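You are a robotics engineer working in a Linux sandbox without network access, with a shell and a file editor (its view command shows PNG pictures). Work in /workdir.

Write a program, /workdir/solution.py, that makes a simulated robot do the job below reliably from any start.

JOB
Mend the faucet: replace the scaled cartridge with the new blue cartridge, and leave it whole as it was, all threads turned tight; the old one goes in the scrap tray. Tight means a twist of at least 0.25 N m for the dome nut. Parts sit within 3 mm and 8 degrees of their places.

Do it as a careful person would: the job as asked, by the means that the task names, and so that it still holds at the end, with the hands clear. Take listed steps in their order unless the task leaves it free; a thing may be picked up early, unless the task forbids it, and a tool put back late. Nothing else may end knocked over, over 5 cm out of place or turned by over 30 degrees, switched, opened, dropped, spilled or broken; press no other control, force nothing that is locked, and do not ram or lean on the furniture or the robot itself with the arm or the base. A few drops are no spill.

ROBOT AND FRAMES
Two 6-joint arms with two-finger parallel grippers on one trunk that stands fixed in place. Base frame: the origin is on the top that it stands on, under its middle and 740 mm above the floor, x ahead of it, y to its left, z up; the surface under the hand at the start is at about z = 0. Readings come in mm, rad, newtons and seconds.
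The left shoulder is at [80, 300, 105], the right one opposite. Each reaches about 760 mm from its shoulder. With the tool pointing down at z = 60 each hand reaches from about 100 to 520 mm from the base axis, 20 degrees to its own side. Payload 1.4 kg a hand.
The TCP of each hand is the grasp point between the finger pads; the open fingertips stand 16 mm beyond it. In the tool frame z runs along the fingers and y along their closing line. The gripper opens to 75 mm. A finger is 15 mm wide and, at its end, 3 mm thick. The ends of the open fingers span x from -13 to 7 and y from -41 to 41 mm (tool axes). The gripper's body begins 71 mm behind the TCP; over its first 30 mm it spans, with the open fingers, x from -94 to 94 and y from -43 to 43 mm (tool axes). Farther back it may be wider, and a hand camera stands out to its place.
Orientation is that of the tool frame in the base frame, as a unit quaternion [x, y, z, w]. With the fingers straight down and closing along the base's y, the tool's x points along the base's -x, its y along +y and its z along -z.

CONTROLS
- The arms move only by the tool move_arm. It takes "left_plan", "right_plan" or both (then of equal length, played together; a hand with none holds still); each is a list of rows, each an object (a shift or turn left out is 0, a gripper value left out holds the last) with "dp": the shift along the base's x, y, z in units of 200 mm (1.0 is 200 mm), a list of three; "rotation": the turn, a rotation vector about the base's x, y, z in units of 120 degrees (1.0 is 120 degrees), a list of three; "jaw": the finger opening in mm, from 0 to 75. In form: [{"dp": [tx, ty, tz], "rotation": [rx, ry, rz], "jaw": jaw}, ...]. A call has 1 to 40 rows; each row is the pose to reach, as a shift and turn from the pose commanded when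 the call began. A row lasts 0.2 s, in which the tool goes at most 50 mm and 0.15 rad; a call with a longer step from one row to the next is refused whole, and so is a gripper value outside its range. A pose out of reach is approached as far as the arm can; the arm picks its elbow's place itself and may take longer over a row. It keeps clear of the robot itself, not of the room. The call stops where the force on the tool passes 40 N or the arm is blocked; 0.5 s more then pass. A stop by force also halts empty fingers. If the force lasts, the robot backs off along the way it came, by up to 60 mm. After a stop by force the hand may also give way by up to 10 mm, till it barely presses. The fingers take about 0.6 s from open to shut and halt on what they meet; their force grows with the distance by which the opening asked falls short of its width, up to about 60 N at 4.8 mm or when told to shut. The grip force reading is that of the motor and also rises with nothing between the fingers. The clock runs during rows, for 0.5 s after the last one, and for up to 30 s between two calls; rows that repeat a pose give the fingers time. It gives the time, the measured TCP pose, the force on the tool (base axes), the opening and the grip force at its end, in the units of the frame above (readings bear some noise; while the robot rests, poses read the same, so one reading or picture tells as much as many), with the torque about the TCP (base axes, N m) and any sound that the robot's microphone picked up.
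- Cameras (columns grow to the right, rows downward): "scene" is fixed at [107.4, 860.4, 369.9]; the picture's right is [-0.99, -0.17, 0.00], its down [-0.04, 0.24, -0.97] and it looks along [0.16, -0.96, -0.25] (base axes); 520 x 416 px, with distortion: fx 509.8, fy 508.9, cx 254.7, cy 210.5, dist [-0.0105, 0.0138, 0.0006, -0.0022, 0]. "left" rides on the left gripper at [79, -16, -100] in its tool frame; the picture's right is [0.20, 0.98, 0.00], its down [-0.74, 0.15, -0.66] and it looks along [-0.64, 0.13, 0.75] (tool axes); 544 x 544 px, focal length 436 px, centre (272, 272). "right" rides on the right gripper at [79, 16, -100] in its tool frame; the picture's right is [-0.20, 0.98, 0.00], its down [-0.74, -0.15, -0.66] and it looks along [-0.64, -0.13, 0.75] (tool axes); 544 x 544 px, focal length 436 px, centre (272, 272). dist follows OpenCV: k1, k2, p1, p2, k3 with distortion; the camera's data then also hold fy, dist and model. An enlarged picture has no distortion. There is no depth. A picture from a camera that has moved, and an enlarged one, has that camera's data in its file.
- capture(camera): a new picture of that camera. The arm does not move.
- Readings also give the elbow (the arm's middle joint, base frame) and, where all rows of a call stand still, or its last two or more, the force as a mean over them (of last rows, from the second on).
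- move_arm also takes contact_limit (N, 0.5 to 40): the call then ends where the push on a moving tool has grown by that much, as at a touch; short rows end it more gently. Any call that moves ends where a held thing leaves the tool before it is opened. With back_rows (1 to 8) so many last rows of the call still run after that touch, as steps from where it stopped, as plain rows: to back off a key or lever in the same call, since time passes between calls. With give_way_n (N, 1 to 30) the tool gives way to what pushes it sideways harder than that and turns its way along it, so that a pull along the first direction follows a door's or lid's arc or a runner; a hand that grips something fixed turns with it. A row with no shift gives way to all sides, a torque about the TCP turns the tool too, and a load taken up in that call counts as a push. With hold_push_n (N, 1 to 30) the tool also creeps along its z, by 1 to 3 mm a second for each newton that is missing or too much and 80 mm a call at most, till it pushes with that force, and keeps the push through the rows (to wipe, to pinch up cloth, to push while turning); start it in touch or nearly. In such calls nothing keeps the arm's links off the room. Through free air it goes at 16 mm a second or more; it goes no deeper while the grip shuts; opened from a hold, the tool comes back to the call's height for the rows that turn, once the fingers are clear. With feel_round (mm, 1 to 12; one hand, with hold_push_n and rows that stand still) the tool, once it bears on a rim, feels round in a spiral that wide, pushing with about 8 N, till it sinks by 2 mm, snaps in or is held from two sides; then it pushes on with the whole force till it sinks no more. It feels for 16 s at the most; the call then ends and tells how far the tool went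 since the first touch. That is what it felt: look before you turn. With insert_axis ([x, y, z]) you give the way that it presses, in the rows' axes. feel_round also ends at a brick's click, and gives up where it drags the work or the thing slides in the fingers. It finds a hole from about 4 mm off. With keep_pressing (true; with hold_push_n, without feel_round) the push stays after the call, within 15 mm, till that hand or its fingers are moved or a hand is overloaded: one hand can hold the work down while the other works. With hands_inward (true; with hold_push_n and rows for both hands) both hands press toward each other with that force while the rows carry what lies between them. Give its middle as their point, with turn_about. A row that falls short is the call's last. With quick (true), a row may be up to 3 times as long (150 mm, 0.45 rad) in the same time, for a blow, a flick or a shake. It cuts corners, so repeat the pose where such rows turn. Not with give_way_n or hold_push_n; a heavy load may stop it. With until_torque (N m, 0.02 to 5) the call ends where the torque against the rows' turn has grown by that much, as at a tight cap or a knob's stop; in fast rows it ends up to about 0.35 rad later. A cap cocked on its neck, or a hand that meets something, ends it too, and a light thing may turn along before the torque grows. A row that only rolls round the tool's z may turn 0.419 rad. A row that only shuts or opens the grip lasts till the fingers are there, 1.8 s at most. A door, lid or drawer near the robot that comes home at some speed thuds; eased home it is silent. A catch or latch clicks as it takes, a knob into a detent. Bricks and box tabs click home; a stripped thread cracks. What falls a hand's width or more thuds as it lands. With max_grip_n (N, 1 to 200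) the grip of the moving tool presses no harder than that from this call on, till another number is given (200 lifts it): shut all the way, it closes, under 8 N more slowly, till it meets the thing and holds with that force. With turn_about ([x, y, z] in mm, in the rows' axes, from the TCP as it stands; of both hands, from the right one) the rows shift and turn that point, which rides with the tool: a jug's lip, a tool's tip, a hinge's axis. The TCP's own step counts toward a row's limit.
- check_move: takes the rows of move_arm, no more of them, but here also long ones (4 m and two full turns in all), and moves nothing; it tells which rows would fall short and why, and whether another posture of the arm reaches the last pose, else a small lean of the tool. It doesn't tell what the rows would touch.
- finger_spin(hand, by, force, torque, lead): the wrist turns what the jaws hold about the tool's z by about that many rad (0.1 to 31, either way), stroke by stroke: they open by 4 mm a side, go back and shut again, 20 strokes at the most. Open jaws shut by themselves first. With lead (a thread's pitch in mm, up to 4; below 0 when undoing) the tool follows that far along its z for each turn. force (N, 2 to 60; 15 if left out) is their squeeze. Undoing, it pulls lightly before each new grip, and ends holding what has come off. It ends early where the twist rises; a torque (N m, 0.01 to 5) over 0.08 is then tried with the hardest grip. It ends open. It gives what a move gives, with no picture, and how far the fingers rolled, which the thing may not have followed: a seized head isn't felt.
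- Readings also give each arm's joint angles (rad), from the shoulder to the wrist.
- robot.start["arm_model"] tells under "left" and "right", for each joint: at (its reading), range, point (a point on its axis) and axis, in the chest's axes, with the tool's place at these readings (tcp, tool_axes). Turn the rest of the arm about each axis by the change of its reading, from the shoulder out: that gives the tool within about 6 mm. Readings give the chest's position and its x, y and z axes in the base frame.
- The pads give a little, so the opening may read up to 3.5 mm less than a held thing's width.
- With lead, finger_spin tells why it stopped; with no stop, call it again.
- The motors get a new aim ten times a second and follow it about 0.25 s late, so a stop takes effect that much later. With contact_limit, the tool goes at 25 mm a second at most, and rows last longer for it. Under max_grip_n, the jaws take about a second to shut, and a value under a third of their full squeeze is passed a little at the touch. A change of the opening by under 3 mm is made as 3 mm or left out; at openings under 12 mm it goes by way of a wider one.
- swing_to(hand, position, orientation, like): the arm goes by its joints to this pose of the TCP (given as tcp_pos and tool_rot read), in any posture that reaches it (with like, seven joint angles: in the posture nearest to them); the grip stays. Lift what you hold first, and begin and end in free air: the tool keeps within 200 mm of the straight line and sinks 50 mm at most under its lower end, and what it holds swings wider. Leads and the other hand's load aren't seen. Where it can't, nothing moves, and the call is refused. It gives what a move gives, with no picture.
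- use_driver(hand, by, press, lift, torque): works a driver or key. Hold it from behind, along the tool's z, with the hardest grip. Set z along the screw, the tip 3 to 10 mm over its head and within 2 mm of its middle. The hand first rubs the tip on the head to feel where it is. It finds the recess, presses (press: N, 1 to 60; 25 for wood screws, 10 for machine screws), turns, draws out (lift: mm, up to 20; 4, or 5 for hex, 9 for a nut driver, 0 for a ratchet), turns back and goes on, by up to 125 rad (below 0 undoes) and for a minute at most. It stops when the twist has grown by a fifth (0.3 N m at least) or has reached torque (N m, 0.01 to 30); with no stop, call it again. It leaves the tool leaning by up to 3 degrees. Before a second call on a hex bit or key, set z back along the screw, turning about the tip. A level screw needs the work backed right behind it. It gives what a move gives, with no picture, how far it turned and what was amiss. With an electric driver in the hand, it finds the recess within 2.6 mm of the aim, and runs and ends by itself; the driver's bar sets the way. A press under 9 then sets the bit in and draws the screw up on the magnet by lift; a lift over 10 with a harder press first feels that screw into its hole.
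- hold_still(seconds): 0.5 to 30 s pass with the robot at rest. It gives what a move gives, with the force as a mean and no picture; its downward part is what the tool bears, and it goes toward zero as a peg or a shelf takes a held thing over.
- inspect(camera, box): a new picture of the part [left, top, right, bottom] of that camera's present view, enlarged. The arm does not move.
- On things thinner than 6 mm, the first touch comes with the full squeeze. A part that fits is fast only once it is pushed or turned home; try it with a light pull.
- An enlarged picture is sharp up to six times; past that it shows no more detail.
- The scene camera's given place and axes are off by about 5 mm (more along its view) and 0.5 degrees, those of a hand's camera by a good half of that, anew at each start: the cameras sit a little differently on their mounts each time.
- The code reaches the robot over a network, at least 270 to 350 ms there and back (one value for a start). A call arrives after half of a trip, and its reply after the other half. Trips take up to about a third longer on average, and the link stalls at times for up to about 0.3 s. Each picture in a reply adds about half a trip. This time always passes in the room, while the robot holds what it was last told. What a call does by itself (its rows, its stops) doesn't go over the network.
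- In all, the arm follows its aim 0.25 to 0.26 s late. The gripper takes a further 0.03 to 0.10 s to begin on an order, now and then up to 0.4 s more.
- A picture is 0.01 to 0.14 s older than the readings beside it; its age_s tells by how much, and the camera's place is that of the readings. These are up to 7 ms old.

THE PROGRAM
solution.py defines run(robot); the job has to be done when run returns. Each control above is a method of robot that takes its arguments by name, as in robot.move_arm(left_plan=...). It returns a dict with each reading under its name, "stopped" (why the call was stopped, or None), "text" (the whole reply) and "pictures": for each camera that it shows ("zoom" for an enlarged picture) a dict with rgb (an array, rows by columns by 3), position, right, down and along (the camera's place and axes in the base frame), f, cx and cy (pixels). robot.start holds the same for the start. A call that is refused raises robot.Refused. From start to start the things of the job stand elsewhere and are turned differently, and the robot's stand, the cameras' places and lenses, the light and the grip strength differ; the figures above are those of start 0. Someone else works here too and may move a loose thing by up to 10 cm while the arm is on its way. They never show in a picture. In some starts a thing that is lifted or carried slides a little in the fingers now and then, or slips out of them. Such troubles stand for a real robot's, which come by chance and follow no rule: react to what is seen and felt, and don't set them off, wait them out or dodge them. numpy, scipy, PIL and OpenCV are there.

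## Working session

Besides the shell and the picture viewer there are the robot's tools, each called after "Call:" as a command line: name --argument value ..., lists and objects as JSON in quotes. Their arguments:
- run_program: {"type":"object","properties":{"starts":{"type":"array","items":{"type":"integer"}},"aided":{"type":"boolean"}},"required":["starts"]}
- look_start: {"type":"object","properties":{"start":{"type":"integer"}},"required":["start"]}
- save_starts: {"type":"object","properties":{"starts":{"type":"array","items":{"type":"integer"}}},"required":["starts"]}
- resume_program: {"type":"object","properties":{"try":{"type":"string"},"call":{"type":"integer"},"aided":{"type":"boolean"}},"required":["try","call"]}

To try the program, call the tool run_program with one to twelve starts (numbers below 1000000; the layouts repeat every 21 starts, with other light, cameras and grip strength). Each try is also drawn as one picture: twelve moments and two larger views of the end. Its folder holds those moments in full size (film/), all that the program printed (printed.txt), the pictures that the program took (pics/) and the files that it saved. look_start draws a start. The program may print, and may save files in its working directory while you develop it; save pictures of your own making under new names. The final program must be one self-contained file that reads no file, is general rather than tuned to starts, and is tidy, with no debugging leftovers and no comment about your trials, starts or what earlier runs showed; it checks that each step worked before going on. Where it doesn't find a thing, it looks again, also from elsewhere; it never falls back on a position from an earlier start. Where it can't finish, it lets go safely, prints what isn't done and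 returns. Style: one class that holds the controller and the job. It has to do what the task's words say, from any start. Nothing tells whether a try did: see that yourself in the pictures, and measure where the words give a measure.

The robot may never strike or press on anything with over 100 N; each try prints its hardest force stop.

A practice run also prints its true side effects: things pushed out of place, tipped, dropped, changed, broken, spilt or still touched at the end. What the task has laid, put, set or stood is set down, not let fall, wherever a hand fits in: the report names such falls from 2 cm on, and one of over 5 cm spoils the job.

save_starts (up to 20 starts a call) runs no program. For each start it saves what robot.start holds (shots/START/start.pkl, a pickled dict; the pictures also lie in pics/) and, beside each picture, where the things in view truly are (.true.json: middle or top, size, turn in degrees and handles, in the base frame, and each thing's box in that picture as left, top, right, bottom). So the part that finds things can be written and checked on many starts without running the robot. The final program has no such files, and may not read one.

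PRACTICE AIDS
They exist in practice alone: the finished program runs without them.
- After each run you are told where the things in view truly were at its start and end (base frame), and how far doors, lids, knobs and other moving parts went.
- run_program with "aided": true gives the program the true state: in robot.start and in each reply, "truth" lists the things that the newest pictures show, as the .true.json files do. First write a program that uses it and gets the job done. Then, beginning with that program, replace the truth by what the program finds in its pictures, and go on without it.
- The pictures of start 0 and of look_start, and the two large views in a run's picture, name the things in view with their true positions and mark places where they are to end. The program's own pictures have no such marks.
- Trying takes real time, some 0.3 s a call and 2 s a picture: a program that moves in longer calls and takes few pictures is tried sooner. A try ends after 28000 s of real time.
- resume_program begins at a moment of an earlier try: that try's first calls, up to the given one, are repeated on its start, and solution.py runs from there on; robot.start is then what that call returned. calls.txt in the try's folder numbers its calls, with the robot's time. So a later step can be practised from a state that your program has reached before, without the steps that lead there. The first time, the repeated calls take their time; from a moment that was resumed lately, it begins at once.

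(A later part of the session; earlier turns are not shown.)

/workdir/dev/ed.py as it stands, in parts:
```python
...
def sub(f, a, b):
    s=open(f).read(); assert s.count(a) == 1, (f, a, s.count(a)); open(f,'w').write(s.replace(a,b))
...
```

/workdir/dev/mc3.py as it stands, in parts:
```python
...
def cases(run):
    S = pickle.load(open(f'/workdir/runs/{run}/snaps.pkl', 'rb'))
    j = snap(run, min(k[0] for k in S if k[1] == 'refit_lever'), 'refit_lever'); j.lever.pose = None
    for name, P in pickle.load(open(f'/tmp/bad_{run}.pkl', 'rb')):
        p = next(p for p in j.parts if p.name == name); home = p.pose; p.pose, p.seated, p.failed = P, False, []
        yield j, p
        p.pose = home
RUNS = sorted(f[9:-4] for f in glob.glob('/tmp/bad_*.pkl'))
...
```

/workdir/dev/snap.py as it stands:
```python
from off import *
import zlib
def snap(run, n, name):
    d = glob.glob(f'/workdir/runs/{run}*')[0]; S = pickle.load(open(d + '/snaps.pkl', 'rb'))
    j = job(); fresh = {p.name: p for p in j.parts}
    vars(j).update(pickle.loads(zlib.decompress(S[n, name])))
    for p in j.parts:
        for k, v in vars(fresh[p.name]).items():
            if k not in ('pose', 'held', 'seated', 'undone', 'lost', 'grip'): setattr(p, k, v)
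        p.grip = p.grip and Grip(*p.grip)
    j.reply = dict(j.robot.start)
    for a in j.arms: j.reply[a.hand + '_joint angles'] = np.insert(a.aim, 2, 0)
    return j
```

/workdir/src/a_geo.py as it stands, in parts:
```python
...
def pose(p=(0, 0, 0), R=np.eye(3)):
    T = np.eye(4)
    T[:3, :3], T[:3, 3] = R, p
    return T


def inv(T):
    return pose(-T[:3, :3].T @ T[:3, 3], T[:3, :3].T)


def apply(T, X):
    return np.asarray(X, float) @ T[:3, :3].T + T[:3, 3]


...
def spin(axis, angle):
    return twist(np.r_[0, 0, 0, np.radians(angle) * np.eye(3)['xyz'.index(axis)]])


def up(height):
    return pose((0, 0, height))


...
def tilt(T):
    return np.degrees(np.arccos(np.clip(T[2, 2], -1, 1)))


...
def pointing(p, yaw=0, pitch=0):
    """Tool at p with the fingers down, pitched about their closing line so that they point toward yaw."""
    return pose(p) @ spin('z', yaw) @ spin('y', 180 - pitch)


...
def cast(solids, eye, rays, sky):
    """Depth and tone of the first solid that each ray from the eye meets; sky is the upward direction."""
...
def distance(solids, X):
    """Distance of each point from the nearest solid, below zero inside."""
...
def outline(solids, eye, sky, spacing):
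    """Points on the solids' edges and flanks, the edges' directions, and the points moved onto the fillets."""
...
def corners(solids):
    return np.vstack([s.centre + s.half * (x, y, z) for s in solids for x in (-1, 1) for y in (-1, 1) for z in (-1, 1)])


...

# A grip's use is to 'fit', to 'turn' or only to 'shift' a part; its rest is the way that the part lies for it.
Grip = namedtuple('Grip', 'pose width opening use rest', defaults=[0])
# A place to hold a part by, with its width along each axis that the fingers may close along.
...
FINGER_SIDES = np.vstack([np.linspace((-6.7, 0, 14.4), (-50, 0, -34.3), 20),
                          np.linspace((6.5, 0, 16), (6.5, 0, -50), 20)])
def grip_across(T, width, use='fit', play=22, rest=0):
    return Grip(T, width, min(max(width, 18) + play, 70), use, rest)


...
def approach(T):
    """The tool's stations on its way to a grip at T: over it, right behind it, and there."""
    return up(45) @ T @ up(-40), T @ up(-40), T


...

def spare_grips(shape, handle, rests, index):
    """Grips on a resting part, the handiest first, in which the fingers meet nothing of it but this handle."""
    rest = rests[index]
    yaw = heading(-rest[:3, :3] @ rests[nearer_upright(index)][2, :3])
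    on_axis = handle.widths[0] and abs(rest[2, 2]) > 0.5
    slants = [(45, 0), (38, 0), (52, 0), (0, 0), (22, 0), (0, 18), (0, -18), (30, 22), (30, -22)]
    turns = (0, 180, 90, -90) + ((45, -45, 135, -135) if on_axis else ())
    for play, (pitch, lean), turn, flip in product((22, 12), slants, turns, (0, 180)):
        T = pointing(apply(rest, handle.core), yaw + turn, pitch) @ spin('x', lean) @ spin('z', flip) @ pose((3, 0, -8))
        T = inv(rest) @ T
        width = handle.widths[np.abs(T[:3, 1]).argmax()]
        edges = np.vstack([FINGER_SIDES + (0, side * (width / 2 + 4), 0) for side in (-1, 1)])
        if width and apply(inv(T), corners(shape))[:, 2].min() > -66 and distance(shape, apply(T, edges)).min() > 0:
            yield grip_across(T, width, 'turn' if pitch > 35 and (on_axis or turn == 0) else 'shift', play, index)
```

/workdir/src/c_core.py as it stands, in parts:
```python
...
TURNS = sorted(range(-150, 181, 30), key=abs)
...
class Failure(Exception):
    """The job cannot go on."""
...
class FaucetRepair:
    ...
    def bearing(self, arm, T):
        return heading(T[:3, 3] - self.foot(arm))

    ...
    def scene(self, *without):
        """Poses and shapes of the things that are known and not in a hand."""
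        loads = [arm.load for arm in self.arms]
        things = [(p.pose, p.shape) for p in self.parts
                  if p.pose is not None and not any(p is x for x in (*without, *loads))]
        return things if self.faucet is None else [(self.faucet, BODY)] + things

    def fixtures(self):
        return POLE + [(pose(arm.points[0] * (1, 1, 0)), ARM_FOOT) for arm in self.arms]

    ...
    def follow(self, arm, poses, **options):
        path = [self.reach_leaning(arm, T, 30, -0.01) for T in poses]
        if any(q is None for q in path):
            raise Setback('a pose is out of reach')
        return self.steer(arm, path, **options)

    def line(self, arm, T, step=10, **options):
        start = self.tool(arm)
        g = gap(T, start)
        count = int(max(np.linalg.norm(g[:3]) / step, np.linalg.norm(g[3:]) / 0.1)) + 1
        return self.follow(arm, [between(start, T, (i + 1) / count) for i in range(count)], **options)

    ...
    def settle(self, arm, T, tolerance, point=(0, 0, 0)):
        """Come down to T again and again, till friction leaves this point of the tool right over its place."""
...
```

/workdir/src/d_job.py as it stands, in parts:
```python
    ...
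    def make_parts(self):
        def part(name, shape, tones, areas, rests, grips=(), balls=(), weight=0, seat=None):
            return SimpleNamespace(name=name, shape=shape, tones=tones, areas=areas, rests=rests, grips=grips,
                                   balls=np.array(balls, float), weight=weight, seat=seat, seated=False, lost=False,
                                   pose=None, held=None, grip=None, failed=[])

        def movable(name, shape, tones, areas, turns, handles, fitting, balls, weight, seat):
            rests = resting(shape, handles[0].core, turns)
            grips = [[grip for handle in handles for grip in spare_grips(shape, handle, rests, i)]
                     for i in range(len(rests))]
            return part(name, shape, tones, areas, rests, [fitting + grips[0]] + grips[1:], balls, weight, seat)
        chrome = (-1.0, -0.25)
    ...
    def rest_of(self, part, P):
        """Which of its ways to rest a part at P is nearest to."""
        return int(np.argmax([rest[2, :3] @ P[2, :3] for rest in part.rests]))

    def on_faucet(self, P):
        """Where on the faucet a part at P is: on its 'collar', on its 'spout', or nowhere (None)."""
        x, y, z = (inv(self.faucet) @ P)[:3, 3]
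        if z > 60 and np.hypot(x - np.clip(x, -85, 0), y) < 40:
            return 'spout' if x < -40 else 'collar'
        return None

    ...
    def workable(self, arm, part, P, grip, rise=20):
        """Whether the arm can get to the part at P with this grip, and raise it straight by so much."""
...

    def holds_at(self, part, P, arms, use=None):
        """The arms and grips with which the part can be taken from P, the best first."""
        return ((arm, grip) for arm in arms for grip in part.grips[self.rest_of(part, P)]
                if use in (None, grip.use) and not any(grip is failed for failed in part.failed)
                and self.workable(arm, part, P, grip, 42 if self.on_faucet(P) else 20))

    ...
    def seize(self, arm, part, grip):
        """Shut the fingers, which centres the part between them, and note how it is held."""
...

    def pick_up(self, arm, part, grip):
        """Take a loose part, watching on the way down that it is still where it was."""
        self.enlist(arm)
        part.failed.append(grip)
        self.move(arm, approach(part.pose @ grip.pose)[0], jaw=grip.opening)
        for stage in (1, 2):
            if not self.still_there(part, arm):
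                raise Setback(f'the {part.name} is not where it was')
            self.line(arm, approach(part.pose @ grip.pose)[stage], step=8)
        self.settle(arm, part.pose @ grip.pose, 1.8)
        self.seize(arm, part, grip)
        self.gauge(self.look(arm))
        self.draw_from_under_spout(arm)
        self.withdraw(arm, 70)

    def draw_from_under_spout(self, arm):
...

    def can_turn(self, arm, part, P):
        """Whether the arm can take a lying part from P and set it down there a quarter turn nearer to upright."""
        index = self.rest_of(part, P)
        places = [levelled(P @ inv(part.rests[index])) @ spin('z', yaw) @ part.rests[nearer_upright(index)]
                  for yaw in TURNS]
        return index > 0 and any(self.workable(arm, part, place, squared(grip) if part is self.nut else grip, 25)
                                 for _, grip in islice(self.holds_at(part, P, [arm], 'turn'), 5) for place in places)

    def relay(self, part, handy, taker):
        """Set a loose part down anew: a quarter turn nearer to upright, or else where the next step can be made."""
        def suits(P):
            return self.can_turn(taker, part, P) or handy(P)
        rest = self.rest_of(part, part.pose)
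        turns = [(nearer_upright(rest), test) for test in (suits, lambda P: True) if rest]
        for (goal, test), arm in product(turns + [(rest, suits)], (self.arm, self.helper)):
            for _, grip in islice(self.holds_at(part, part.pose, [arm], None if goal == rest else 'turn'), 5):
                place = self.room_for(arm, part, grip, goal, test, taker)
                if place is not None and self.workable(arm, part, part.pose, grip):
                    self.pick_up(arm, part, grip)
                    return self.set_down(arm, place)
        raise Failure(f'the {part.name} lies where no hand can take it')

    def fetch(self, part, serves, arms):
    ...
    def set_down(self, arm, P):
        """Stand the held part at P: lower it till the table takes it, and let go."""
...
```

```bash
cd /workdir && sed -n 330,477p src/c_core.py; cat dev/mc.py; cat dev/mc6.py; cat src/z_dbg.py | head -131
```

```text
    def settle(self, arm, T, tolerance, point=(0, 0, 0)):
        """Come down to T again and again, till friction leaves this point of the tool right over its place."""
        sag = arm.sag.copy()
        for attempt in range(8):
            miss = apply(T, point) - apply(self.tool(arm), point)
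            if np.linalg.norm(miss / (tolerance, tolerance, max(tolerance, 2.5))) < 1 + attempt / 8:
                return
            if attempt == 7 or attempt and miss[2] < -2.5 and self.read(arm, 'force')[2] > 14:
                break
            self.come_down(arm, T)
        if attempt < 7 or np.linalg.norm(miss) > tolerance + 6:
            arm.sag = sag
            raise Setback('the hand does not get to its place')

    def grip(self, arm, jaw):
        self.send(arm, [arm.aim] * 2, jaw=jaw)

    def swing(self, arm, q):
        """Go to these joint readings in free air; after this the commanded pose is known."""
        T = self.chain(arm, q)[0]
        self.call('swing_to', hand=arm.hand, position=T[:3, 3].tolist(), like=np.insert(q, 2, 0).tolist(),
                  orientation=Rotation.from_matrix(T[:3, :3]).as_quat().tolist())
        arm.aim, arm.adrift = q, False

    def wake(self, arm):
        self.swing(arm, self.reach(arm, pointing(self.foot(arm) + (240, 0, 240), 0, 27)))
        self.grip(arm, 0)

    def park(self, arm, bearing=65):
        shoulder = pose(self.foot(arm)) @ spin('z', bearing * arm.side)
        self.move(arm, shoulder @ pointing((240, 0, 240), 0, 24))

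    # ------------------------------------------------------------ looking and calibrating

    def look(self, arm):
        picture = self.call('capture', camera=arm.hand)['pictures'][arm.hand]
        axes = Rotation.from_matrix(np.array([picture[k] for k in ('right', 'down', 'along')]).T).as_matrix()
        view = make_view(picture)
        view.free = past_fingers(view, arm.mount, self.read(arm, 'grip_width'))
        view.arm, view.way = arm, arm.way.copy()
        q = self.solve(arm, pose(picture['position'], axes) @ inv(MOUNT[arm.hand]), self.joints(arm))
        view.q = self.joints(arm) if q is None else q
        return self.update(view)

    def update(self, view):
        view.camera = self.true_pose(view.arm, view.q, view.way) @ self.eye(view.arm)
        return view

    def viewpoints(self, arm, target, span):
        """Postures that show the target from so far away, the steepest and handiest first."""
        ray = apply(self.eye(arm), np.array([0, -0.3, 1]) * span / 1.044)
        now, options = self.joints(arm), []
        lowest = 190 if self.faucet is None else 105 if arm.load is None else 150
        for lean in (0, 12, 24, 36):
            for yaw in range(-180, 180, 20):
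                T = upright = pointing(target, yaw)
                for _ in range(3):
                    T = leaned(upright, self.bearing(arm, T @ pose((-44, 0, -186))), lean) @ pose(-ray)
                if lowest < T[2, 3] < 165 + 5 * lean and self.distance_to(arm, T) > 130:
                    q = self.reach(arm, T)
                    if q is not None and self.clearance(arm, q) > 25:
                        steepness = ((T @ self.eye(arm))[2, 3] - target[2]) / span
                        effort = lean / 40 + abs(q[5] - now[5]) / 6 + abs(q[0] - now[0]) / 3
                        options.append((effort - 6 * steepness, len(options), q))
        return [q for *_, q in sorted(options)]

    def look_at(self, arm, target, span, choice=0):
        """A view of the target from about that far, or None; another choice gives it from another side."""
        for factor in (1, 0.8, 0.62, 0.48, 1.25):
            options = self.viewpoints(arm, target, span * factor)
            if options:
                with suppress(Blocked):
                    self.travel(arm, options[choice * len(options) // 3])
                    return self.look(arm)
        return None

    def faucet_shape(self):
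        """The faucet's body with the parts that sit on it, in the faucet's frame."""
        return BODY + [s._replace(centre=s.centre + (0, 0, p.seat)) for p in self.parts if p.seated for s in p.shape]

    def in_hand(self, view):
        load = view.arm.load
        return [] if load is None else [(view.camera @ inv(self.eye(view.arm)) @ load.held, load.shape)]

    def sight(self, view, doubt=3, guess=None):
        """Measure the camera's pose against the faucet, and calibrate the arm by it."""
        found = fit(view, self.faucet_shape(), self.faucet if guess is None else guess,
                    [doubt] * 3 + [doubt / 150] * 3, self.in_hand(view), REACHES if doubt > 3 else REACHES[2:])
        if found.count < (60 if doubt > 3 else 40) or found.share < 0.42:
            return False
        if self.faucet is None:
            self.faucet = levelled(found.pose)
        spread = np.linalg.inv(found.information + 1e-6 * np.eye(6))
        view.arm.sights.append((view.q, view.way, inv(view.camera) @ found.pose, spread))
        self.calibrate(view.arm, view.q)
        self.update(view)
        return True

    def calibrate(self, arm, near):
        """Fit the arm's errors to its sights, those from postures like this one counting most.

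        In its first posture the tool is about where it is read. Until one arm is calibrated, the faucet's
        own place is fitted too.
        """
        weights, slack = [], np.array([40, 40, 0, 0, 0, 0.15]) * (not self.anchored)
        for q, _, _, spread in arm.sights:
            floor = np.array([0.3] * 3 + [0.002] * 3) * (1 + 7 * min(np.abs(q - near).max(), 1))
            weights.append(np.linalg.cholesky(np.linalg.inv(spread + np.diag(floor ** 2))).T)

        def misses(x):
            errors, faucet = x[6:] * DOUBT, self.faucet @ twist(x[:6] * slack)
            eye = self.eye(arm, errors)
            at_home = (self.true_pose(arm, arm.zero, 0, errors) - arm.home)[:3, 3] / 5
            sighted = [W @ untwist(inv(self.true_pose(arm, q, way, errors) @ eye @ T) @ faucet)
                       for (q, way, T, _), W in zip(arm.sights, weights)]
            return np.concatenate([x, at_home, *sighted])
        x = least_squares(misses, np.r_[np.zeros(6), arm.errors / DOUBT], max_nfev=5).x
        arm.errors, self.faucet = x[6:] * DOUBT, self.faucet @ twist(x[:6] * slack)
        for part in self.parts:
            if part.seated:
                part.pose = self.faucet @ up(part.seat)

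    def sight_afresh(self, view):
        """As sight, for an arm that is not yet calibrated: the faucet is searched for in the picture."""
        guesses = [T @ up(-self.lever.seat) for T in guess_by_dots(view, self.lever.seat) if self.lever.seated]
        if self.faucet is not None:
            guesses += [pose((x, y, 0)) @ self.faucet for x in range(-36, 37, 12) for y in range(-36, 37, 12)]
        shape = self.faucet_shape()
        guesses.sort(key=lambda T: -compare(view, shape, T).gain)
        return any(self.sight(view, 15, T) for T in guesses[:3])

    def enlist(self, arm):
        """Clear the other arm away, and calibrate this one if that has not been done."""
        for other in self.arms:
            if other is not arm and other.side * self.bearing(other, self.tool(other)) < 50:
                self.park(other)
        for attempt, roll in enumerate((1.7, -1.7, -0.7, 0.8) * 2):
            if len(arm.sights) >= 5:
                return
            options = self.viewpoints(arm, apply(self.faucet, (-20, 0, 110)), 270 if attempt % 4 < 2 else 235)
            if options:
                self.travel(arm, min(options, key=lambda q: abs(q[5] - roll)))
                view = self.look(arm)
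                if len(arm.sights) < 2 or not self.sight(view, 8):
                    self.sight_afresh(view)
        if len(arm.sights) < 4:
            raise Failure(f'the {arm.hand} camera does not make out the faucet')

from snap import *
import time
def samples(run, N, seed=0):
    d = glob.glob(f'/workdir/runs/{run}*')[0]; S = pickle.load(open(d + '/snaps.pkl', 'rb'))
    n = min(k[0] for k in S if k[1] == 'refit_lever'); j = snap(run, n, 'refit_lever'); rng = np.random.default_rng(seed)
    j.lever.pose = None
    for p, w in ((j.lever, [.55, .05, .3, .05, .05]), (j.nut, [.6, .05, .35]), (j.new, [.2, .8])):
        home = p.pose; k = 0
        while k < N:
            r, a = rng.uniform(50, 200), rng.uniform(0, 360); i = rng.choice(len(w), p=w)
            P = pose(j.faucet[:3, 3]) @ spin('z', a) @ pose((r, 0, 0)) @ spin('z', rng.uniform(0, 360)) @ p.rests[i]
            X = np.vstack([apply(P, s.centre + s.half * rng.uniform(-1, 1, (60, 3)) * (.8 if s.round else 1)) for s in p.shape])
            if min(distance(Sh, apply(inv(T), X)).min() for T, Sh in j.scene(p) + j.fixtures()) < 1: continue
            if map_coordinates(j.heap, (X[:, :2] - GRID[0, 0, :2]).T / CELL, order=1).max() > 3: continue
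            k += 1; p.pose = P; p.failed = []; p.seated = False
            if p is j.nut and i != 1: p.pose = P @ spin('z', heading(spin('z', j.bearing(j.arm, P))[:3, 0] @ P[:3, :3]))
            yield j, p, i
        p.pose = home
if __name__ == '__main__':
    for run in sys.argv[1:]:
        bad = {}
        for j, p, i in samples(run, 50):
            if not any(j.holds_at(p, p.pose, (j.arm, j.helper))): bad.setdefault(p.name[:3], []).append((int(i), *(p.pose - j.faucet)[:2, 3].round().astype(int).tolist()))
        print(run[-8:], j.faucet[:2, 3].round(), {k: len(v) for k, v in bad.items()}, str(bad.get('lev', [])[:4]).replace(' ', ''), flush=True)
from mc3 import *
from collections import Counter
def body_points(shape):
    return outline(shape, np.array([0, 0, 1e3]), np.array([0, 0, 1.]), 8)[0]
def pushes(j, part, margin=4):
    arms = (j.arm, j.helper); X = apply(part.pose, body_points(part.shape)); X[:, 2] += 3
    core = (part.pose @ inv(part.rests[j.rest_of(part, part.pose)]))[:3, 3] * (1, 1, 0)
    things = j.scene(part) + j.fixtures()
    room = lambda shift: min(distance(S, apply(inv(T), X + shift)).min() for T, S in things)
    least = min(room(0), 3) - 1
    for length, yaw in product((30, 55, 85), range(0, 360, 30)):
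        way = spin('z', yaw)[:3, 0]
        if min(room(way * s) for s in range(10, length + 11, 10)) < least or not any(j.holds_at(part, pose(way * length) @ part.pose, arms)): continue
        line = core + (0, 0, 9) - np.outer(np.arange(120), way)
        back = np.flatnonzero(distance(part.shape, apply(inv(part.pose), line)) < 16).max()
        for arm, pitch, turn, roll in product(arms, (0, 25, 45), (0, 40, -40, 80, -80, 120, -120, 160), (0, 90, -90, 180)):
            if not pitch and roll: continue
            T = pointing(line[back], j.bearing(arm, part.pose) + turn, pitch) @ spin('z', roll) @ up(-12)
            above, behind, _ = approach(T)
            def postures():
                yield j.reach(arm, T, .05), None
                for s in (1, .5): yield j.reach(arm, pose(way * (length + 10) * s) @ T, .05), part
                yield j.reach_leaning(arm, behind, 30), None
                yield j.reach_leaning(arm, above), None
            def clear(q, contact):
                if q is None or j.clearance(arm, q, 0, contact=part) < margin: return False
                B = FINGER_BALLS
                return contact is not None or (distance(part.shape, apply(inv(part.pose) @ j.true_pose(arm, q), np.vstack([B[:, :3], B[:, :3] * (1, -1, 1)]))) - np.r_[B[:, 3], B[:, 3]]).min() > 3
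            if all(clear(*x) for x in postures()): yield length, pitch, roll
if __name__ == '__main__':
    C = Counter(); K = Counter(); t = time.time(); out = []
    for run in RUNS[int(sys.argv[1])::2]:
        for j, p in cases(run):
            g = next(pushes(j, p), None); x, y = (inv(j.faucet) @ p.pose @ inv(p.rests[j.rest_of(p, p.pose)]))[:2, 3]
            C[p.name[:3], 'under' if -125 < x < 0 and abs(y) < 25 else 'out', g is not None] += 1; K[g] += 1
    print(str(sorted(C.items())).replace(' ', '').replace("'", '')); print(str(K.most_common(12)).replace(' ', ''), time.time() - t)


import pickle, time, traceback
np.set_printoptions(precision=1, suppress=True, linewidth=200)
OUT = open('dbg.txt', 'w')
def say(*a): print(*a, file=OUT, flush=True)
def show(A, B): return gap(A, B) * [1, 1, 1, 57.3, 57.3, 57.3]
NAMES = {'lever': 'lever handle', 'dome nut': 'dome nut', 'old cartridge': 'scaled cartridge', 'new cartridge': 'blue cartridge', 'scrap tray': 'scrap tray'}
class Dbg(FaucetRepair):
    def __init__(self, robot):
        self.snaps = {}; self.log = []; self.steers = []; self.n = 0; self.truth = {t['name']: t for t in robot.start.get('truth') or []}; self.tag = ''; self.depth = 0; self.fresh = set()
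        super().__init__(robot)
    def call(self, control, **k):
        r = super().call(control, **k); self.n += 1
        self.fresh = {t['name'] for t in r.get('truth') or []}
        for t in r.get('truth') or []: self.truth[t['name']] = t
        extra = [l[:130] for l in r['text'].split('\n') if not l.startswith(('t:', 'left_', 'right_', 'chest', 'stops so far', 'pictures')) and 'joints allow' not in l]
        if extra and control != 'capture': say('   !', self.n, extra, [(r[h + '_grip_width'], r[h + '_grasp_force']) for h in ('left', 'right')])
        return r
    def state(self, arm):
        T = self.tool(arm) if arm.load is None else self.carried(arm); p = T[:3, 3] - self.faucet[:3, 3]
        s = f"{self.n} {arm.hand[0]} {'tool' if arm.load is None else 'load'} {p} yaw {heading(T[:3, 0]):.0f} tilt {tilt(T):.1f} F {self.read(arm, 'force')} tz {self.read(arm, 'ft_torque')[2]:.2f} w {self.read(arm, 'grip_width')} g {self.read(arm, 'grasp_force')}"
        q = arm.load or (self.nut if self.tag in ('unscrew', 'tighten') else None)
        if q is not None and NAMES[q.name] in self.fresh and hasattr(self, 'F0'):
            t = self.true(q); s += f' | true {t[0][:3, 3] - self.F0[:3, 3]} yaw {heading(t[0][:3, 0]):.0f} tilt {t[1]}'
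        return s
    def steer(self, arm, path, free=True, **k):
        q0 = self.joints(arm); r = super().steer(arm, path, free, **k)
        if free and not r: self.steers.append((arm.hand, q0, np.array(path), self.joints(arm), arm.aim.copy(), arm.load and arm.load.name))
        return r
    def follow(self, arm, poses, **k):
        r = super().follow(arm, poses, **k)
        if not k.get('free', True): say('    go', self.state(arm), {a: b for a, b in k.items() if a != 'free'} or '', f'lag5 {1000 * (arm.aim - self.joints(arm))[5]:.0f}')
        return r
    def settle(self, arm, T, tol, point=(0, 0, 0)):
        n = self.n; super().settle(arm, T, tol, point)
        if self.n > n or tol < 2.5: say('    settle', (self.n - n) // 2, apply(self.tool(arm), point) - apply(T, point), self.state(arm))
    def send(self, arm, aims, **k):
        r = super().send(arm, aims, **k)
        if self.tag == 'tighten' and len(aims) == 1: say('    twist', self.state(arm))
        return r
    def look(self, arm):
        v = super().look(arm)
        self.log.append(dict(n=self.n, rgb=v.rgb, f=v.f, centre=v.centre, q=v.q, way=v.way, hand=arm.hand, camera=v.camera, jaw=float(self.read(arm, 'grip_width')), truth=dict(self.truth), fresh=set(self.fresh), faucet=self.faucet, eye=self.eye(arm), tag=self.tag,
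                             load=arm.load and (arm.load.name, arm.load.held), parts={p.name: (p.pose, p.seated) for p in self.parts}))
        return v
    def snap(self, name):
        import copy, zlib
        d = copy.deepcopy({k: v for k, v in vars(self).items() if k not in ('robot', 'reply', 'log', 'steers', 'snaps')})
        for p in d['parts']: p.shape = p.grips = p.failed = None; p.grip = p.grip and tuple(p.grip)
        self.snaps[self.n, name] = zlib.compress(pickle.dumps(d))
    def dump(self):
        pickle.dump(self.snaps, open('snaps.pkl', 'wb'))
        for v in self.log: v['rgb'] = cv2.imencode('.png', v['rgb'])[1]
        pickle.dump(dict(views=self.log, steers=self.steers, arms={a.hand: {k: x for k, x in vars(a).items() if k != 'load'} for a in self.arms}, faucet=self.faucet), open('log.pkl', 'wb'))
        im = np.dstack([self.clear * 200, self.paper * 100 + (self.to_block < 0) * 150, self.heap * .9]).astype(np.uint8)
        for T, S in self.scene(): im[distance(S, apply(inv(T), (GRID + (0, 0, 22)).reshape(-1, 3))).reshape(im.shape[:2]) < 5] = 255
        cv2.imwrite('map.png', im[::-1, ::-1])
    def true(self, p):
        t = self.truth.get(NAMES[p.name])
        if t is None or 'centre' not in t: return None
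        c = {'lever': (-33, 0, 13.5), 'dome nut': (0, 0, 13), 'scrap tray': (0, 0, 15)}.get(p.name, (-1.5, 0, 33))
        return pose(t['centre']) @ spin('z', t.get('yaw', 0) + (0 if p.name == 'scrap tray' else 90)) @ pose(-np.array(c)), t.get('tilt')
    def error(self, p, T):
        t = self.true(p)
        if t is None or not hasattr(self, 'F0'): return ''
        T = self.F0 @ inv(self.faucet) @ T
        if t[1] > 20:
            c = {'lever': (-33, 0, 13.5), 'dome nut': (0, 0, 13)}.get(p.name, (-1.5, 0, 33))
            return f"err {apply(T, c) - self.truth[NAMES[p.name]]['centre']} tilt {tilt(T):.0f}/{t[1]}"
        e = show(T, t[0]); return f'err {e[:3]} yaw {e[5]:.0f} tilt {tilt(T):.0f}/{t[1]}'
    def sight(self, view, doubt=3, guess=None):
        r = super().sight(view, doubt, guess); f = FITS[-1]
        if not hasattr(self, 'F0') and 'dome nut' in self.truth: self.F0 = pose(self.truth['dome nut']['centre'][:2] + [0])
        if self.faucet is not None: say(f'  sight {self.n} {view.arm.hand[0]} {r} {f.count} {f.share:.2f}', show(f.pose @ up(100), self.faucet @ up(100)))
        return r
    def spot(self, p, view):
        k = len(FITS); r = super().spot(p, view)
        if len(FITS) > k: say(f'  spot {self.n} {p.name} {r}', [(f.count, round(float(f.share), 2), self.rest_of(p, f.pose), round(float(f.match.mismatch), 2), int(f.match.gain)) for f in sorted(FITS[k:], key=lambda f: -f.count)[:2]], (p.pose[:3, 3], self.rest_of(p, p.pose), self.error(p, p.pose)) if r else '')
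        return r
    def still_there(self, p, arm):
        r = super().still_there(p, arm); f = FITS[-1]
        say(f'  there {self.n} {p.name} {r} {f.count} {f.share:.2f} m{f.match.mismatch:.2f}', self.error(p, p.pose))
        return r
    def gauge(self, view, *a, **k):
        p = view.arm.load; h = p.held; n = len(FITS); r = super().gauge(view, *a, **k)
        say(f'  gauge {self.n} {p.name} {r}', [(f.count, round(float(f.share), 2)) for f in FITS[n:n + 3]], show(p.held, h), self.error(p, self.carried(view.arm)))
        return r
    def pick_up(self, arm, p, g):
        T = p.pose @ g.pose; say(f'  grip {self.n} {arm.hand[0]} {p.name} rest {self.rest_of(p, p.pose)} {g.use} w{g.width} o{g.opening} slant {180 - tilt(T):.0f} to {wrap(heading(T[:3, 2]) - self.bearing(arm, T)):.0f} at', p.pose[:3, 3])
        return traced('pick_up')(self, arm, p, g)
    def is_home(self, p):
        r = super().is_home(p); f = max(FITS[-3:], key=lambda f: f.count * f.share)
        say(f'  home {self.n} {p.name} {r} {f.count} {f.share:.2f}', show(f.pose, self.faucet @ up(p.seat)), self.error(p, self.faucet @ up(p.seat)))
        return r
def traced(name):
    def f(self, *a, **k):
        self.snap(name); old = self.tag; self.tag = name; name == 'grip_nut' or say(f"> {name} {self.n} t={self.reply['t']}", *[x.name for x in a if hasattr(x, 'name')], *(['SAG', np.degrees(self.arm.sag)] if np.abs(self.arm.sag).max() > 0.02 else []))
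        try: return getattr(FaucetRepair, name)(self, *a, **k)
        except Exception as e:
            if not getattr(e, 'told', 0): e.told = 1; say(f'X {name} {self.n}: {e!r}')
            raise
        finally: self.tag = old
    return f
for name in 'survey locate room_for set_down take_from_seat enter unscrew start_thread fetch remove_lever remove_nut scrap_old insert_new refit_nut refit_lever recover relay tighten grip_nut hook_on inspect_work give_up'.split():
    if hasattr(FaucetRepair, name): setattr(Dbg, name, traced(name))
FITS = []; _fit = fit
def fit(*a, **k):
    FITS.append(_fit(*a, **k)); return FITS[-1]
def restore(robot, blob):
    import zlib, base64
    j = Dbg.__new__(Dbg); j.make_parts(); fresh = {p.name: p for p in j.parts}
    vars(j).update(pickle.loads(zlib.decompress(base64.b64decode(blob))))
    for p in j.parts:
        for k, v in vars(fresh[p.name]).items():
            if k not in ('pose', 'held', 'seated', 'undone', 'lost', 'grip'): setattr(p, k, v)
    for a in j.arms: a.adrift = getattr(a, 'adrift', False)
    for p in j.parts: p.grip = p.grip and Grip(*p.grip)
    j.bad_places = getattr(j, 'bad_places', [])
    j.to_block = getattr(j, 'to_block', np.full(j.heap.shape, 1e3))
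    j.robot, j.reply, j.log, j.steers, j.snaps = robot, robot.start, [], [], {}
    return j
BLOB = None
def run(robot):
    j = Dbg(robot) if BLOB is None else restore(robot, BLOB)
    try:
        j.work() if BLOB is None else trial(j); print('END', j.n, j.reply['t'])
    except Exception as e:
        say(traceback.format_exc()); print('FAILED', j.n, repr(e))
    finally:
        j.dump()
```

```bash
cd /workdir && cat dev/mc3.py dev/snap.py dev/resume.py dev/e.py dev/ed.py mk.sh; ls /tmp/bad_*; sed -n 40,94p src/a_geo.py
```

```text
from mc import *
def cases(run):
    S = pickle.load(open(f'/workdir/runs/{run}/snaps.pkl', 'rb'))
    j = snap(run, min(k[0] for k in S if k[1] == 'refit_lever'), 'refit_lever'); j.lever.pose = None
    for name, P in pickle.load(open(f'/tmp/bad_{run}.pkl', 'rb')):
        p = next(p for p in j.parts if p.name == name); home = p.pose; p.pose, p.seated, p.failed = P, False, []
        yield j, p
        p.pose = home
RUNS = sorted(f[9:-4] for f in glob.glob('/tmp/bad_*.pkl'))
HANDLES = {'lever': [Handle((-4, 0, 13), (0, 44, 25.5)), Handle((-42, 0, 22.5), (0, 30, 7)), Handle((-75, 0, 22.5), (0, 30, 7))], 'dome nut': [Handle((0, 0, 13), (48.5, 48.5, 25.5))],
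           'new cartridge': [Handle((0, 0, 25), (34.5, 34.5, 0)), Handle((0, 0, 59), (8.5, 8.5, 0))]}
def wide(part, index):
    rest, shape = part.rests[index], part.shape
    yaw = heading(-rest[:3, :3] @ part.rests[nearer_upright(index)][2, :3])
    for handle in HANDLES[part.name]:
        on_axis = handle.widths[0] and abs(rest[2, 2]) > 0.5
        for pitch, lean, turn, flip in product((0, 15, 30, 45, 60), (0, 18, -18, 32, -32), range(0, 360, 22 if on_axis else 90), (0, 180)):
            T = inv(rest) @ pointing(apply(rest, handle.core), yaw + turn, pitch) @ spin('x', lean) @ spin('z', flip) @ pose((3, 0, -8))
            width = handle.widths[np.abs(T[:3, 1]).argmax()]
            edges = np.vstack([FINGER_SIDES + (0, side * (width / 2 + 4), 0) for side in (-1, 1)])
            if width and apply(inv(T), corners(shape))[:, 2].min() > -66 and distance(shape, apply(T, edges)).min() > 0:
                yield grip_across(T, width, 'shift', 12, index), handle.core[0], pitch, lean
if __name__ == '__main__':
    W = {}; from collections import Counter; C = Counter(); K = Counter()
    for run in RUNS[int(sys.argv[1])::2]:
        for j, p in cases(run):
            i = j.rest_of(p, p.pose); k = p.name, i
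            W[k] = W.get(k) or list(wide(p, i))
            g = next((g for g in W[k] for a in (j.arm, j.helper) if j.workable(a, p, p.pose, g[0])), None)
            C[p.name[:3], g is not None] += 1
            if g: K[p.name[:3], g[1:]] += 1
    print(sorted(C.items())); print(str(K.most_common(12)).replace(' ', ''))
from off import *
import zlib
def snap(run, n, name):
    d = glob.glob(f'/workdir/runs/{run}*')[0]; S = pickle.load(open(d + '/snaps.pkl', 'rb'))
    j = job(); fresh = {p.name: p for p in j.parts}
    vars(j).update(pickle.loads(zlib.decompress(S[n, name])))
    for p in j.parts:
        for k, v in vars(fresh[p.name]).items():
            if k not in ('pose', 'held', 'seated', 'undone', 'lost', 'grip'): setattr(p, k, v)
        p.grip = p.grip and Grip(*p.grip)
    j.reply = dict(j.robot.start)
    for a in j.arms: j.reply[a.hand + '_joint angles'] = np.insert(a.aim, 2, 0)
    return j
"""resume.py RUN CALL NAME file_with_trial"""
import sys, glob, pickle, base64, os
run, n, name, f = sys.argv[1:5]
os.system('/workdir/mk.sh')
S = pickle.load(open(glob.glob(f'/workdir/runs/{run}*')[0] + '/snaps.pkl', 'rb'))
code = open(f).read() if os.path.exists(f) else f'def trial(j):\n    {f}\n'
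open('/workdir/solution.py', 'a').write(f"\nBLOB = {base64.b64encode(S[int(n), name])!r}\n" + code)
from ed import *
sub(D, '''            except Setback as error:
                trouble = error
''', '''            except Setback as error:
                print(f'Setback: {error}.')
                trouble = error
''')
G='/workdir/src/a_geo.py'; V='/workdir/src/b_vis.py'; C='/workdir/src/c_core.py'; D='/workdir/src/d_job.py'; Z='/workdir/src/z_dbg.py'
def sub(f, a, b):
    s=open(f).read(); assert s.count(a) == 1, (f, a, s.count(a)); open(f,'w').write(s.replace(a,b))
def span(f, a, b, new):
    s=open(f).read(); i=s.index(a); k=len(s) if b is None else s.index(b, i + 1); open(f,'w').write(s[:i]+new+s[k:])
#!/bin/sh
cd /workdir && cat src/[a-d]_*.py src/z_dbg.py > solution.py && python3 -c "import ast;ast.parse(open('solution.py').read())"
/tmp/bad_058_start101.pkl
/tmp/bad_058_start95.pkl
/tmp/bad_058_start97.pkl
/tmp/bad_059_start107.pkl
/tmp/bad_059_start108.pkl
/tmp/bad_059_start109.pkl
/tmp/bad_059_start110.pkl
/tmp/bad_059_start114.pkl
    return np.r_[T[:3, 3], cv2.Rodrigues(np.ascontiguousarray(T[:3, :3]))[0].ravel()]


def spin(axis, angle):
    return twist(np.r_[0, 0, 0, np.radians(angle) * np.eye(3)['xyz'.index(axis)]])


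def up(height):
    return pose((0, 0, height))


def gap(A, B):
    """Shift and turn (rad) from pose B to pose A, in the outer frame."""
    return np.r_[A[:3, 3] - B[:3, 3], untwist(A @ inv(B))[3:]]


def between(A, B, share):
    g = gap(B, A) * share
    return pose(A[:3, 3] + g[:3], twist(g)[:3, :3] @ A[:3, :3])


def heading(v):
    return np.degrees(np.arctan2(v[1], v[0]))


def tilt(T):
    return np.degrees(np.arccos(np.clip(T[2, 2], -1, 1)))


def wrap(angle):
    return (angle + 180) % 360 - 180


def levelled(T, z=0):
    """T stood upright at the level z."""
    return pose((T[0, 3], T[1, 3], z)) @ spin('z', heading(T[:3, 0]))


def pointing(p, yaw=0, pitch=0):
    """Tool at p with the fingers down, pitched about their closing line so that they point toward yaw."""
    return pose(p) @ spin('z', yaw) @ spin('y', 180 - pitch)


def leaned(T, toward, angle):
    """T turned about its own origin so that what pointed down points a little toward that heading."""
    return pose(T[:3, 3]) @ spin('z', toward) @ spin('y', -angle) @ spin('z', -toward) @ pose(R=T[:3, :3])


# ---------------------------------------------------------------- shapes of the things
# A tone is the log of blue over red, less that of the table, and lower still for a pure red.
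# Chrome shows its top tone where it mirrors the room, and its side tone where it mirrors the table.

TABLE, GREY, HOLLOW, SHINE, WHITE, BLUE, RED, BRASS, SCALE = 0.0, -0.33, -0.38, -0.55, -0.5, 0.8, -2.1, -1.9, -1.1
Solid = namedtuple('Solid', 'round centre half top side fillet bore sheen')
```

```bash
cd /workdir && cat dev/off.py | head -30; cat > dev/mc7.py <<'EOF'
from mc3 import *
from collections import Counter
CORES = {'lever': [(-4, 0, 13), (-42, 0, 22.5), (-75, 0, 22.5)], 'dome nut': [(0, 0, 13)], 'new cartridge': [(0, 0, 25)]}
DOWN = np.array([0, 0, -1.])
def drags(j, part, margin=6):
    arms, P = (j.arm, j.helper), part.pose
    X = apply(P, outline(part.shape, np.array([0, 0, 1e3]), -DOWN, 8)[0]) + (0, 0, 3)
    things = j.scene(part) + j.fixtures()
    room = lambda shift: min(distance(S, apply(inv(T), X + shift)).min() for T, S in things)
    least = min(room(0), 3) - 1
    starts = []
    for core in apply(P, CORES[part.name]):
        eye = core * (1, 1, 0) + (0, 0, 200)
        top = eye + DOWN * cast(part.shape, apply(inv(P), eye), DOWN[None] @ P[:3, :3], -DOWN)[0][0]
        for arm in arms:
            for pitch, turn, roll in product((5, 25, 45), (0, 40, -40, 80, -80, 120, -120, 160), (0, 90, -90, 180)):
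                T = pointing(top, j.bearing(arm, P) + turn, pitch) @ spin('z', roll) @ up(-16)
                g = Grip(inv(P) @ T, 0, 0, 'drag')
                if j.workable(arm, part, P, g, 10): starts.append((arm, g, pitch, roll))
    if not starts: yield 'nostart'
    for length, yaw in product((30, 55, 85, 120), range(0, 360, 30)):
        way = spin('z', yaw)[:3, 0]
        if min(room(way * s) for s in range(10, length + 11, 10)) < least or not any(j.holds_at(part, pose(way * length) @ P, arms)): continue
        for arm, g, pitch, roll in starts:
            if all(j.workable(arm, part, pose(way * (length + 10) * s) @ P, g, 10) for s in (1, .5)): yield length, pitch, roll
if __name__ == '__main__':
    C = Counter(); K = Counter(); t = time.time(); out = []
    for run in RUNS[int(sys.argv[1])::2]:
        for j, p in cases(run):
            g = next(drags(j, p), None); x, y = (inv(j.faucet) @ p.pose @ inv(p.rests[j.rest_of(p, p.pose)]))[:2, 3]
            C[p.name[:3], 'under' if -125 < x < 0 and abs(y) < 25 else 'out', g if g in (None, 'nostart') else 'ok'] += 1; K[g] += 1
            if g in (None, 'nostart'): out.append((run[-3:], p.name[:3], j.rest_of(p, p.pose), int(x), int(y), g))
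    print(str(sorted(C.items(), key=str)).replace(' ', '').replace("'", '')); print(str(K.most_common(12)).replace(' ', ''), time.time() - t); print(str([o for o in out if not (-125 < o[3] < 0 and abs(o[4]) < 25)]).replace(' ', '').replace("'", ''))
EOF
cd dev && (OMP_NUM_THREADS=1 timeout 560 python3 mc7.py 0 > /tmp/m0 2>&1 & OMP_NUM_THREADS=1 timeout 560 python3 mc7.py 1 > /tmp/m1 2>&1; wait); cat /tmp/m0 /tmp/m1
```

```text
"""offline helpers: from off import *"""
import sys, glob, pickle, os
_src = ''.join(open(f).read() for f in sorted(glob.glob('/workdir/src/[a-d]_*.py')))
_src = _src.replace('share=good.mean())', 'share=good.mean(), points=X, good=good)')
exec(compile(_src, 'sol', 'exec'))
np.set_printoptions(precision=1, suppress=True, linewidth=200)
def show(A, B): return gap(A, B) * [1, 1, 1, 57.3, 57.3, 57.3]
class Fake:
    def __init__(s, n=0): s.start = pickle.load(open(f'/workdir/shots/{n}/start.pkl', 'rb'))
def job(n=0): return FaucetRepair(Fake(n))
def load(run):
    d = glob.glob(f'/workdir/runs/{run}*')[0]; L = pickle.load(open(d + '/log.pkl', 'rb')); j = job(); j.faucet = L['faucet']
    for a in j.arms: vars(a).update(L['arms'][a.hand])
    return j, L
def view_of(j, L, n):
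    r = next(v for v in L['views'] if v['n'] == n); arm = j.arms[r['hand'] == 'right']
    v = make_view(dict(rgb=cv2.imdecode(r['rgb'], 1), f=r['f'], cx=r['centre'][0] + .5, cy=r['centre'][1] + .5))
    v.free = past_fingers(v, arm.mount, r['jaw']); v.arm, v.q, v.way, v.camera, v.rec = arm, r['q'], r['way'], r['camera'], r
    j.faucet = r['faucet']
    for p in j.parts: p.pose, p.seated = r['parts'][p.name]
    for a in j.arms: a.load = None
    if r['load']: arm.load = next(p for p in j.parts if p.name == r['load'][0]); arm.load.held = r['load'][1]
    return v
def draw(v, fits, box=None, k=3):
    box = box or (0, 0, 544, 544); x0, y0, x1, y1 = box
    im = cv2.resize(np.ascontiguousarray(v.rgb[y0:y1, x0:x1, ::-1]), None, fx=k, fy=k, interpolation=cv2.INTER_CUBIC)
    im = np.clip(im * 1.5, 0, 255).astype(np.uint8)
    for f in fits:
        if not f.count: continue
        u = project(v, apply(inv(v.camera) @ f.pose, f.points))
[((dom,out,nostart),2),((dom,out,ok),18),((dom,under,nostart),1),((dom,under,None),1),((lev,out,ok),20),((lev,out,None),1),((lev,under,ok),4),((new,out,ok),16),((new,out,None),1),((new,under,nostart),6)]
[((30,5,0),13),((30,5,90),11),((30,5,-90),10),('nostart',9),((30,25,-90),4),(None,3),((30,25,90),3),((30,25,0),3),((30,5,180),2),((30,45,-90),2),((55,25,90),2),((85,5,-90),1)] 171.46744513511658
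[(t97,lev,2,-106,66,None),(t97,dom,0,-126,75,nostart),(t97,dom,2,-86,65,nostart),(t97,new,1,-91,33,None)]
[((dom,out,nostart),5),((dom,out,ok),9),((dom,under,nostart),5),((dom,under,ok),1),((lev,out,nostart),1),((lev,out,ok),19),((lev,out,None),1),((lev,under,nostart),1),((lev,under,ok),4),((new,out,nostart),1),((new,out,ok),13),((new,out,None),1),((new,under,nostart),5)]
[('nostart',18),((30,5,90),12),((30,5,0),12),((30,25,90),6),((55,5,0),2),((30,45,180),2),((30,5,-90),2),((55,25,90),2),(None,2),((30,25,-90),2),((55,5,-90),1),((30,25,180),1)] 152.70441675186157
[(t95,dom,0,-123,-25,nostart),(107,dom,2,-136,19,nostart),(107,dom,2,-183,1,nostart),(114,lev,2,-106,-27,None),(114,lev,2,-86,27,nostart),(114,dom,0,-93,27,nostart),(114,dom,0,-140,1,nostart),(114,new,1,-75,-27,nostart),(114,new,1,-85,-29,None)]
```

```bash
cd /workdir && cp -r src dev/src_v2 && cat > dev/e.py <<'EOF'
from ed import *
sub(G, """# A grip's use is to 'fit', to 'turn' or only to 'shift' a part; its rest is the way that the part lies for it.
""", """# A grip's use is to 'fit', 'turn', 'shift' or 'drag' a part; its rest is the way that the part lies for it.
""")
sub(G, """def spare_grips(shape, handle, rests, index):
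""", '''def hand_is_clear(shape, T, width):
    """Whether a hand at T, with so much between its fingers, meets nothing of a part."""
    edges = np.vstack([FINGER_SIDES + (0, side * (width / 2 + 4), 0) for side in (-1, 1)])
    return apply(inv(T), corners(shape))[:, 2].min() > -66 and distance(shape, apply(T, edges)).min() > 0


def spare_grips(shape, handle, rests, index):
''')
sub(G, """        edges = np.vstack([FINGER_SIDES + (0, side * (width / 2 + 4), 0) for side in (-1, 1)])
        if width and apply(inv(T), corners(shape))[:, 2].min() > -66 and distance(shape, apply(T, edges)).min() > 0:
            yield grip_across(T, width, 'turn' if pitch > 35 and (on_axis or turn == 0) else 'shift', play, index)
""", '''        if width and hand_is_clear(shape, T, width):
            yield grip_across(T, width, 'turn' if pitch > 35 and (on_axis or turn == 0) else 'shift', play, index)


def top_touches(shape, handle, rests, index):
    """Poses of the shut fingers just over a handle of a resting part, the steepest first."""
    rest = rests[index]
    plumb = apply(rest, handle.core) + np.outer(np.arange(120), (0, 0, 1))
    top = plumb[np.argmax(distance(shape, apply(inv(rest), plumb)) > 5)]
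    for pitch, yaw, roll in product((5, 25, 40), range(0, 360, 45), (0, 90, -90, 180)):
        T = inv(rest) @ pointing(top, yaw, pitch) @ spin('z', roll) @ up(-16)
        if hand_is_clear(shape, T, 0):
            yield Grip(T, 0, 0, 'drag', index)
''')
sub(D, """            grips = [[grip for handle in handles for grip in spare_grips(shape, handle, rests, i)]
                     for i in range(len(rests))]
""", """            grips = [[grip for kind in (spare_grips, top_touches) for handle in handles
                      for grip in kind(shape, handle, rests, i)] for i in range(len(rests))]
""")
sub(D, '''    def holds_at(self, part, P, arms, use=None):
        """The arms and grips with which the part can be taken from P, the best first."""
        return ((arm, grip) for arm in arms for grip in part.grips[self.rest_of(part, P)]
                if use in (None, grip.use) and not''', '''    def holds_at(self, part, P, arms, use=None):
        """The arms and grips with which the part can be taken from P, the best first."""
        uses = ('fit', 'turn', 'shift') if use is None else (use,)
        return ((arm, grip) for arm in arms for grip in part.grips[self.rest_of(part, P)]
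                if grip.use in uses and not''')
sub(D, '''    def pick_up(self, arm, part, grip):
        """Take a loose part, watching on the way down that it is still where it was."""
''', '''    def reach_for(self, arm, part, grip):
        """Bring the hand to a loose part, watching on the way down that it is still where it was."""
''')
sub(D, '''        self.settle(arm, part.pose @ grip.pose, 1.8)
        self.seize(arm, part, grip)
''', '''        self.settle(arm, part.pose @ grip.pose, 1.8)

    def pick_up(self, arm, part, grip):
        self.reach_for(arm, part, grip)
        self.seize(arm, part, grip)
''')
sub(D, '''    def can_turn(self, arm, part, P):
''', '''    def way_out(self, part):
        """An arm, a touch and a free shift by which a part in a tight spot gets to where it can be taken."""
        arms, P, things = (self.arm, self.helper), part.pose, self.scene(part) + self.fixtures()
        X = apply(up(3) @ P, outline(part.shape, np.array([0, 0, 1000]), np.eye(3)[2], 8)[0])

        def room(shift):
            return min(distance(S, apply(inv(T), X + shift)).min() for T, S in things)
        touches = [] if self.on_faucet(P) else list(self.holds_at(part, P, arms, 'drag'))
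        for length in (45, 75, 110):
            for shift in sorted((spin('z', yaw)[:3, 0] * length for yaw in TURNS), key=room, reverse=True):
                free = min(map(room, np.linspace(0, shift, 11))) > min(room(0), 3) - 1
                if touches and free and any(self.holds_at(part, pose(shift) @ P, arms)):
                    for arm, touch in touches:
                        if all(self.workable(arm, part, pose(shift * share) @ P, touch) for share in (1, 0.6, 0.3)):
                            return arm, touch, shift
        raise Failure(f'the {part.name} lies where no hand can take it')

    def drag(self, part, arm, touch, shift):
        """Draw a part along the table with the shut fingers pressed lightly on its top."""
        self.reach_for(arm, part, touch)
        T = up(-7) @ part.pose @ touch.pose
        self.line(arm, T, step=3, free=False, push=6)
        self.follow(arm, [pose(x) @ T for x in np.linspace(0, shift, 25)], free=False, push=6)
        part.pose, part.lost = pose(shift) @ part.pose, True
        for station in approach(up(8) @ part.pose @ touch.pose)[::-1]:
            self.line(arm, station, free=False)

    def can_turn(self, arm, part, P):
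''')
sub(D, '''                    return self.set_down(arm, place)
        raise Failure(f'the {part.name} lies where no hand can take it')
''', '''                    return self.set_down(arm, place)
        return self.drag(part, *self.way_out(part))
''')
sub(Z, "'survey locate room_for", "'survey locate drag way_out room_for")
EOF
cd dev && python3 e.py && cat > mc8.py <<'EOF'
from mc3 import *
from collections import Counter
C = Counter(); K = Counter(); t = time.time(); out = []
for run in RUNS[int(sys.argv[1])::2]:
    for j, p in cases(run):
        try:
            a, g, s = j.way_out(p); T = p.pose @ g.pose; g = int(round(np.linalg.norm(s))), int(round(180 - tilt(T)))
        except Failure: g = None
        x, y = (inv(j.faucet) @ p.pose @ inv(p.rests[j.rest_of(p, p.pose)]))[:2, 3]
        C[p.name[:3], 'under' if -125 < x < 0 and abs(y) < 25 else 'out', g is not None] += 1; K[g] += 1
        if g is None: out.append((run[-3:], p.name[:3], j.rest_of(p, p.pose), int(x), int(y)))
print(str(sorted(C.items(), key=str)).replace(' ', '').replace("'", '')); print(str(K.most_common(12)).replace(' ', ''), time.time() - t); print(str([o for o in out if not (-125 < o[3] < 0 and abs(o[4]) < 25)]).replace(' ', '').replace("'", ''))
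EOF
(OMP_NUM_THREADS=1 timeout 560 python3 mc8.py 0 > /tmp/m0 2>&1 & OMP_NUM_THREADS=1 timeout 560 python3 mc8.py 1 > /tmp/m1 2>&1; wait); cat /tmp/m0 /tmp/m1; ls /workdir/dev; cat xs.sh seg.sh
```

```text
[((dom,out,False),3),((dom,out,True),17),((dom,under,False),2),((lev,out,True),21),((lev,under,False),2),((lev,under,True),2),((new,out,False),3),((new,out,True),14),((new,under,False),2),((new,under,True),4)]
[((45,5),38),((45,25),15),(None,12),((45,40),3),((75,5),2)] 123.89161276817322
[(t97,dom,0,-126,75),(t97,dom,2,-133,108),(t97,dom,0,-119,136),(t97,new,1,-91,33),(t97,new,1,-120,101),(108,new,1,-104,28)]
[((dom,out,False),4),((dom,out,True),10),((dom,under,False),6),((lev,out,False),3),((lev,out,True),18),((lev,under,False),4),((lev,under,True),1),((new,out,False),3),((new,out,True),12),((new,under,False),3),((new,under,True),2)]
[((45,5),32),(None,23),((45,25),10),((75,25),1)] 107.91706967353821
[(t95,dom,0,-123,-25),(107,dom,2,-136,19),(107,new,1,-71,-27),(114,lev,2,-132,18),(114,lev,2,-106,-27),(114,lev,2,-86,27),(114,dom,0,-93,27),(114,dom,0,-140,1),(114,new,1,-75,-27),(114,new,1,-85,-29)]
b1.py
ba0.py
brief.sh
cal0.pkl
core1.py
crop.py
drop.sh
e.py
e1.py
e10.py
e2.py
e3.py
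e4.py
e5.py
e6.py
e7.py
e8.py
e9.py
ed.py
ev.py
final_v1.py
final_v2.py
kin.py
last.py
lib0.py
lib1.py
mc.py
mc2.py
mc3.py
mc4.py
mc5.py
mc6.py
mc7.py
mc8.py
near.sh
off.py
ok.py
p1.py
p2.py
p3.py
p4.py
p5.py
pics.py
r1.py
r10.py
r11.py
r12.py
r13.py
r14.py
r15.py
r16.py
r2.py
r3.py
r4.py
r5.py
r6.py
r7.py
r8.py
r9.py
refine.py
resume.py
seg.sh
shape.py
sheet.py
slips.py
snap.py
src_v2
sum.py
t1.py
t10.py
t11.py
t12.py
t13.py
t14.py
t15.py
t2.py
t3.py
t4.py
t5.py
t6.py
t7.py
t8.py
t9.py
t_drop.py
t_hook.py
t_near.py
vis.py
xs.sh
#!/bin/sh
# xs.sh RUN : setbacks of each start, briefly
for d in /workdir/runs/$1_*; do echo "--- ${d##*_} $(grep -c . $d/calls.txt) $(head -c 150 $d/printed.txt | head -1)"; grep "^X\|^   !\|Error" $d/dbg.txt | grep -v "heard: pop\|heard: snap\|torque grew\|held thing left" | sed -E 's/ +/ /g; s/\[\([0-9]+\.[0-9].*//; s/Setback//; s/ out of the fingers//' | cut -c1-${2:-130}; done
#!/bin/sh
# seg.sh RUN FROM TO : dbg lines between two call numbers
awk -v a=$2 -v b=$3 '{n=""; for(i=1;i<=NF&&i<=4;i++) if($i ~ /^[0-9]+:?$/ && !($1=="settle" && i==2)) {n=$i+0; break}; if($1=="settle"){match($0,/\] [0-9]+ /); n=substr($0,RSTART+2,RLENGTH-3)+0}; if(n!="") cur=n; if(cur>=a&&cur<=b) print}' /workdir/runs/$1*/dbg.txt | grep -v "^> locate\|^> room\|^> fetch" | sed -E 's/lag5.*//; s/array//g; s/ +/ /g' | cut -c1-${4:-190}
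```

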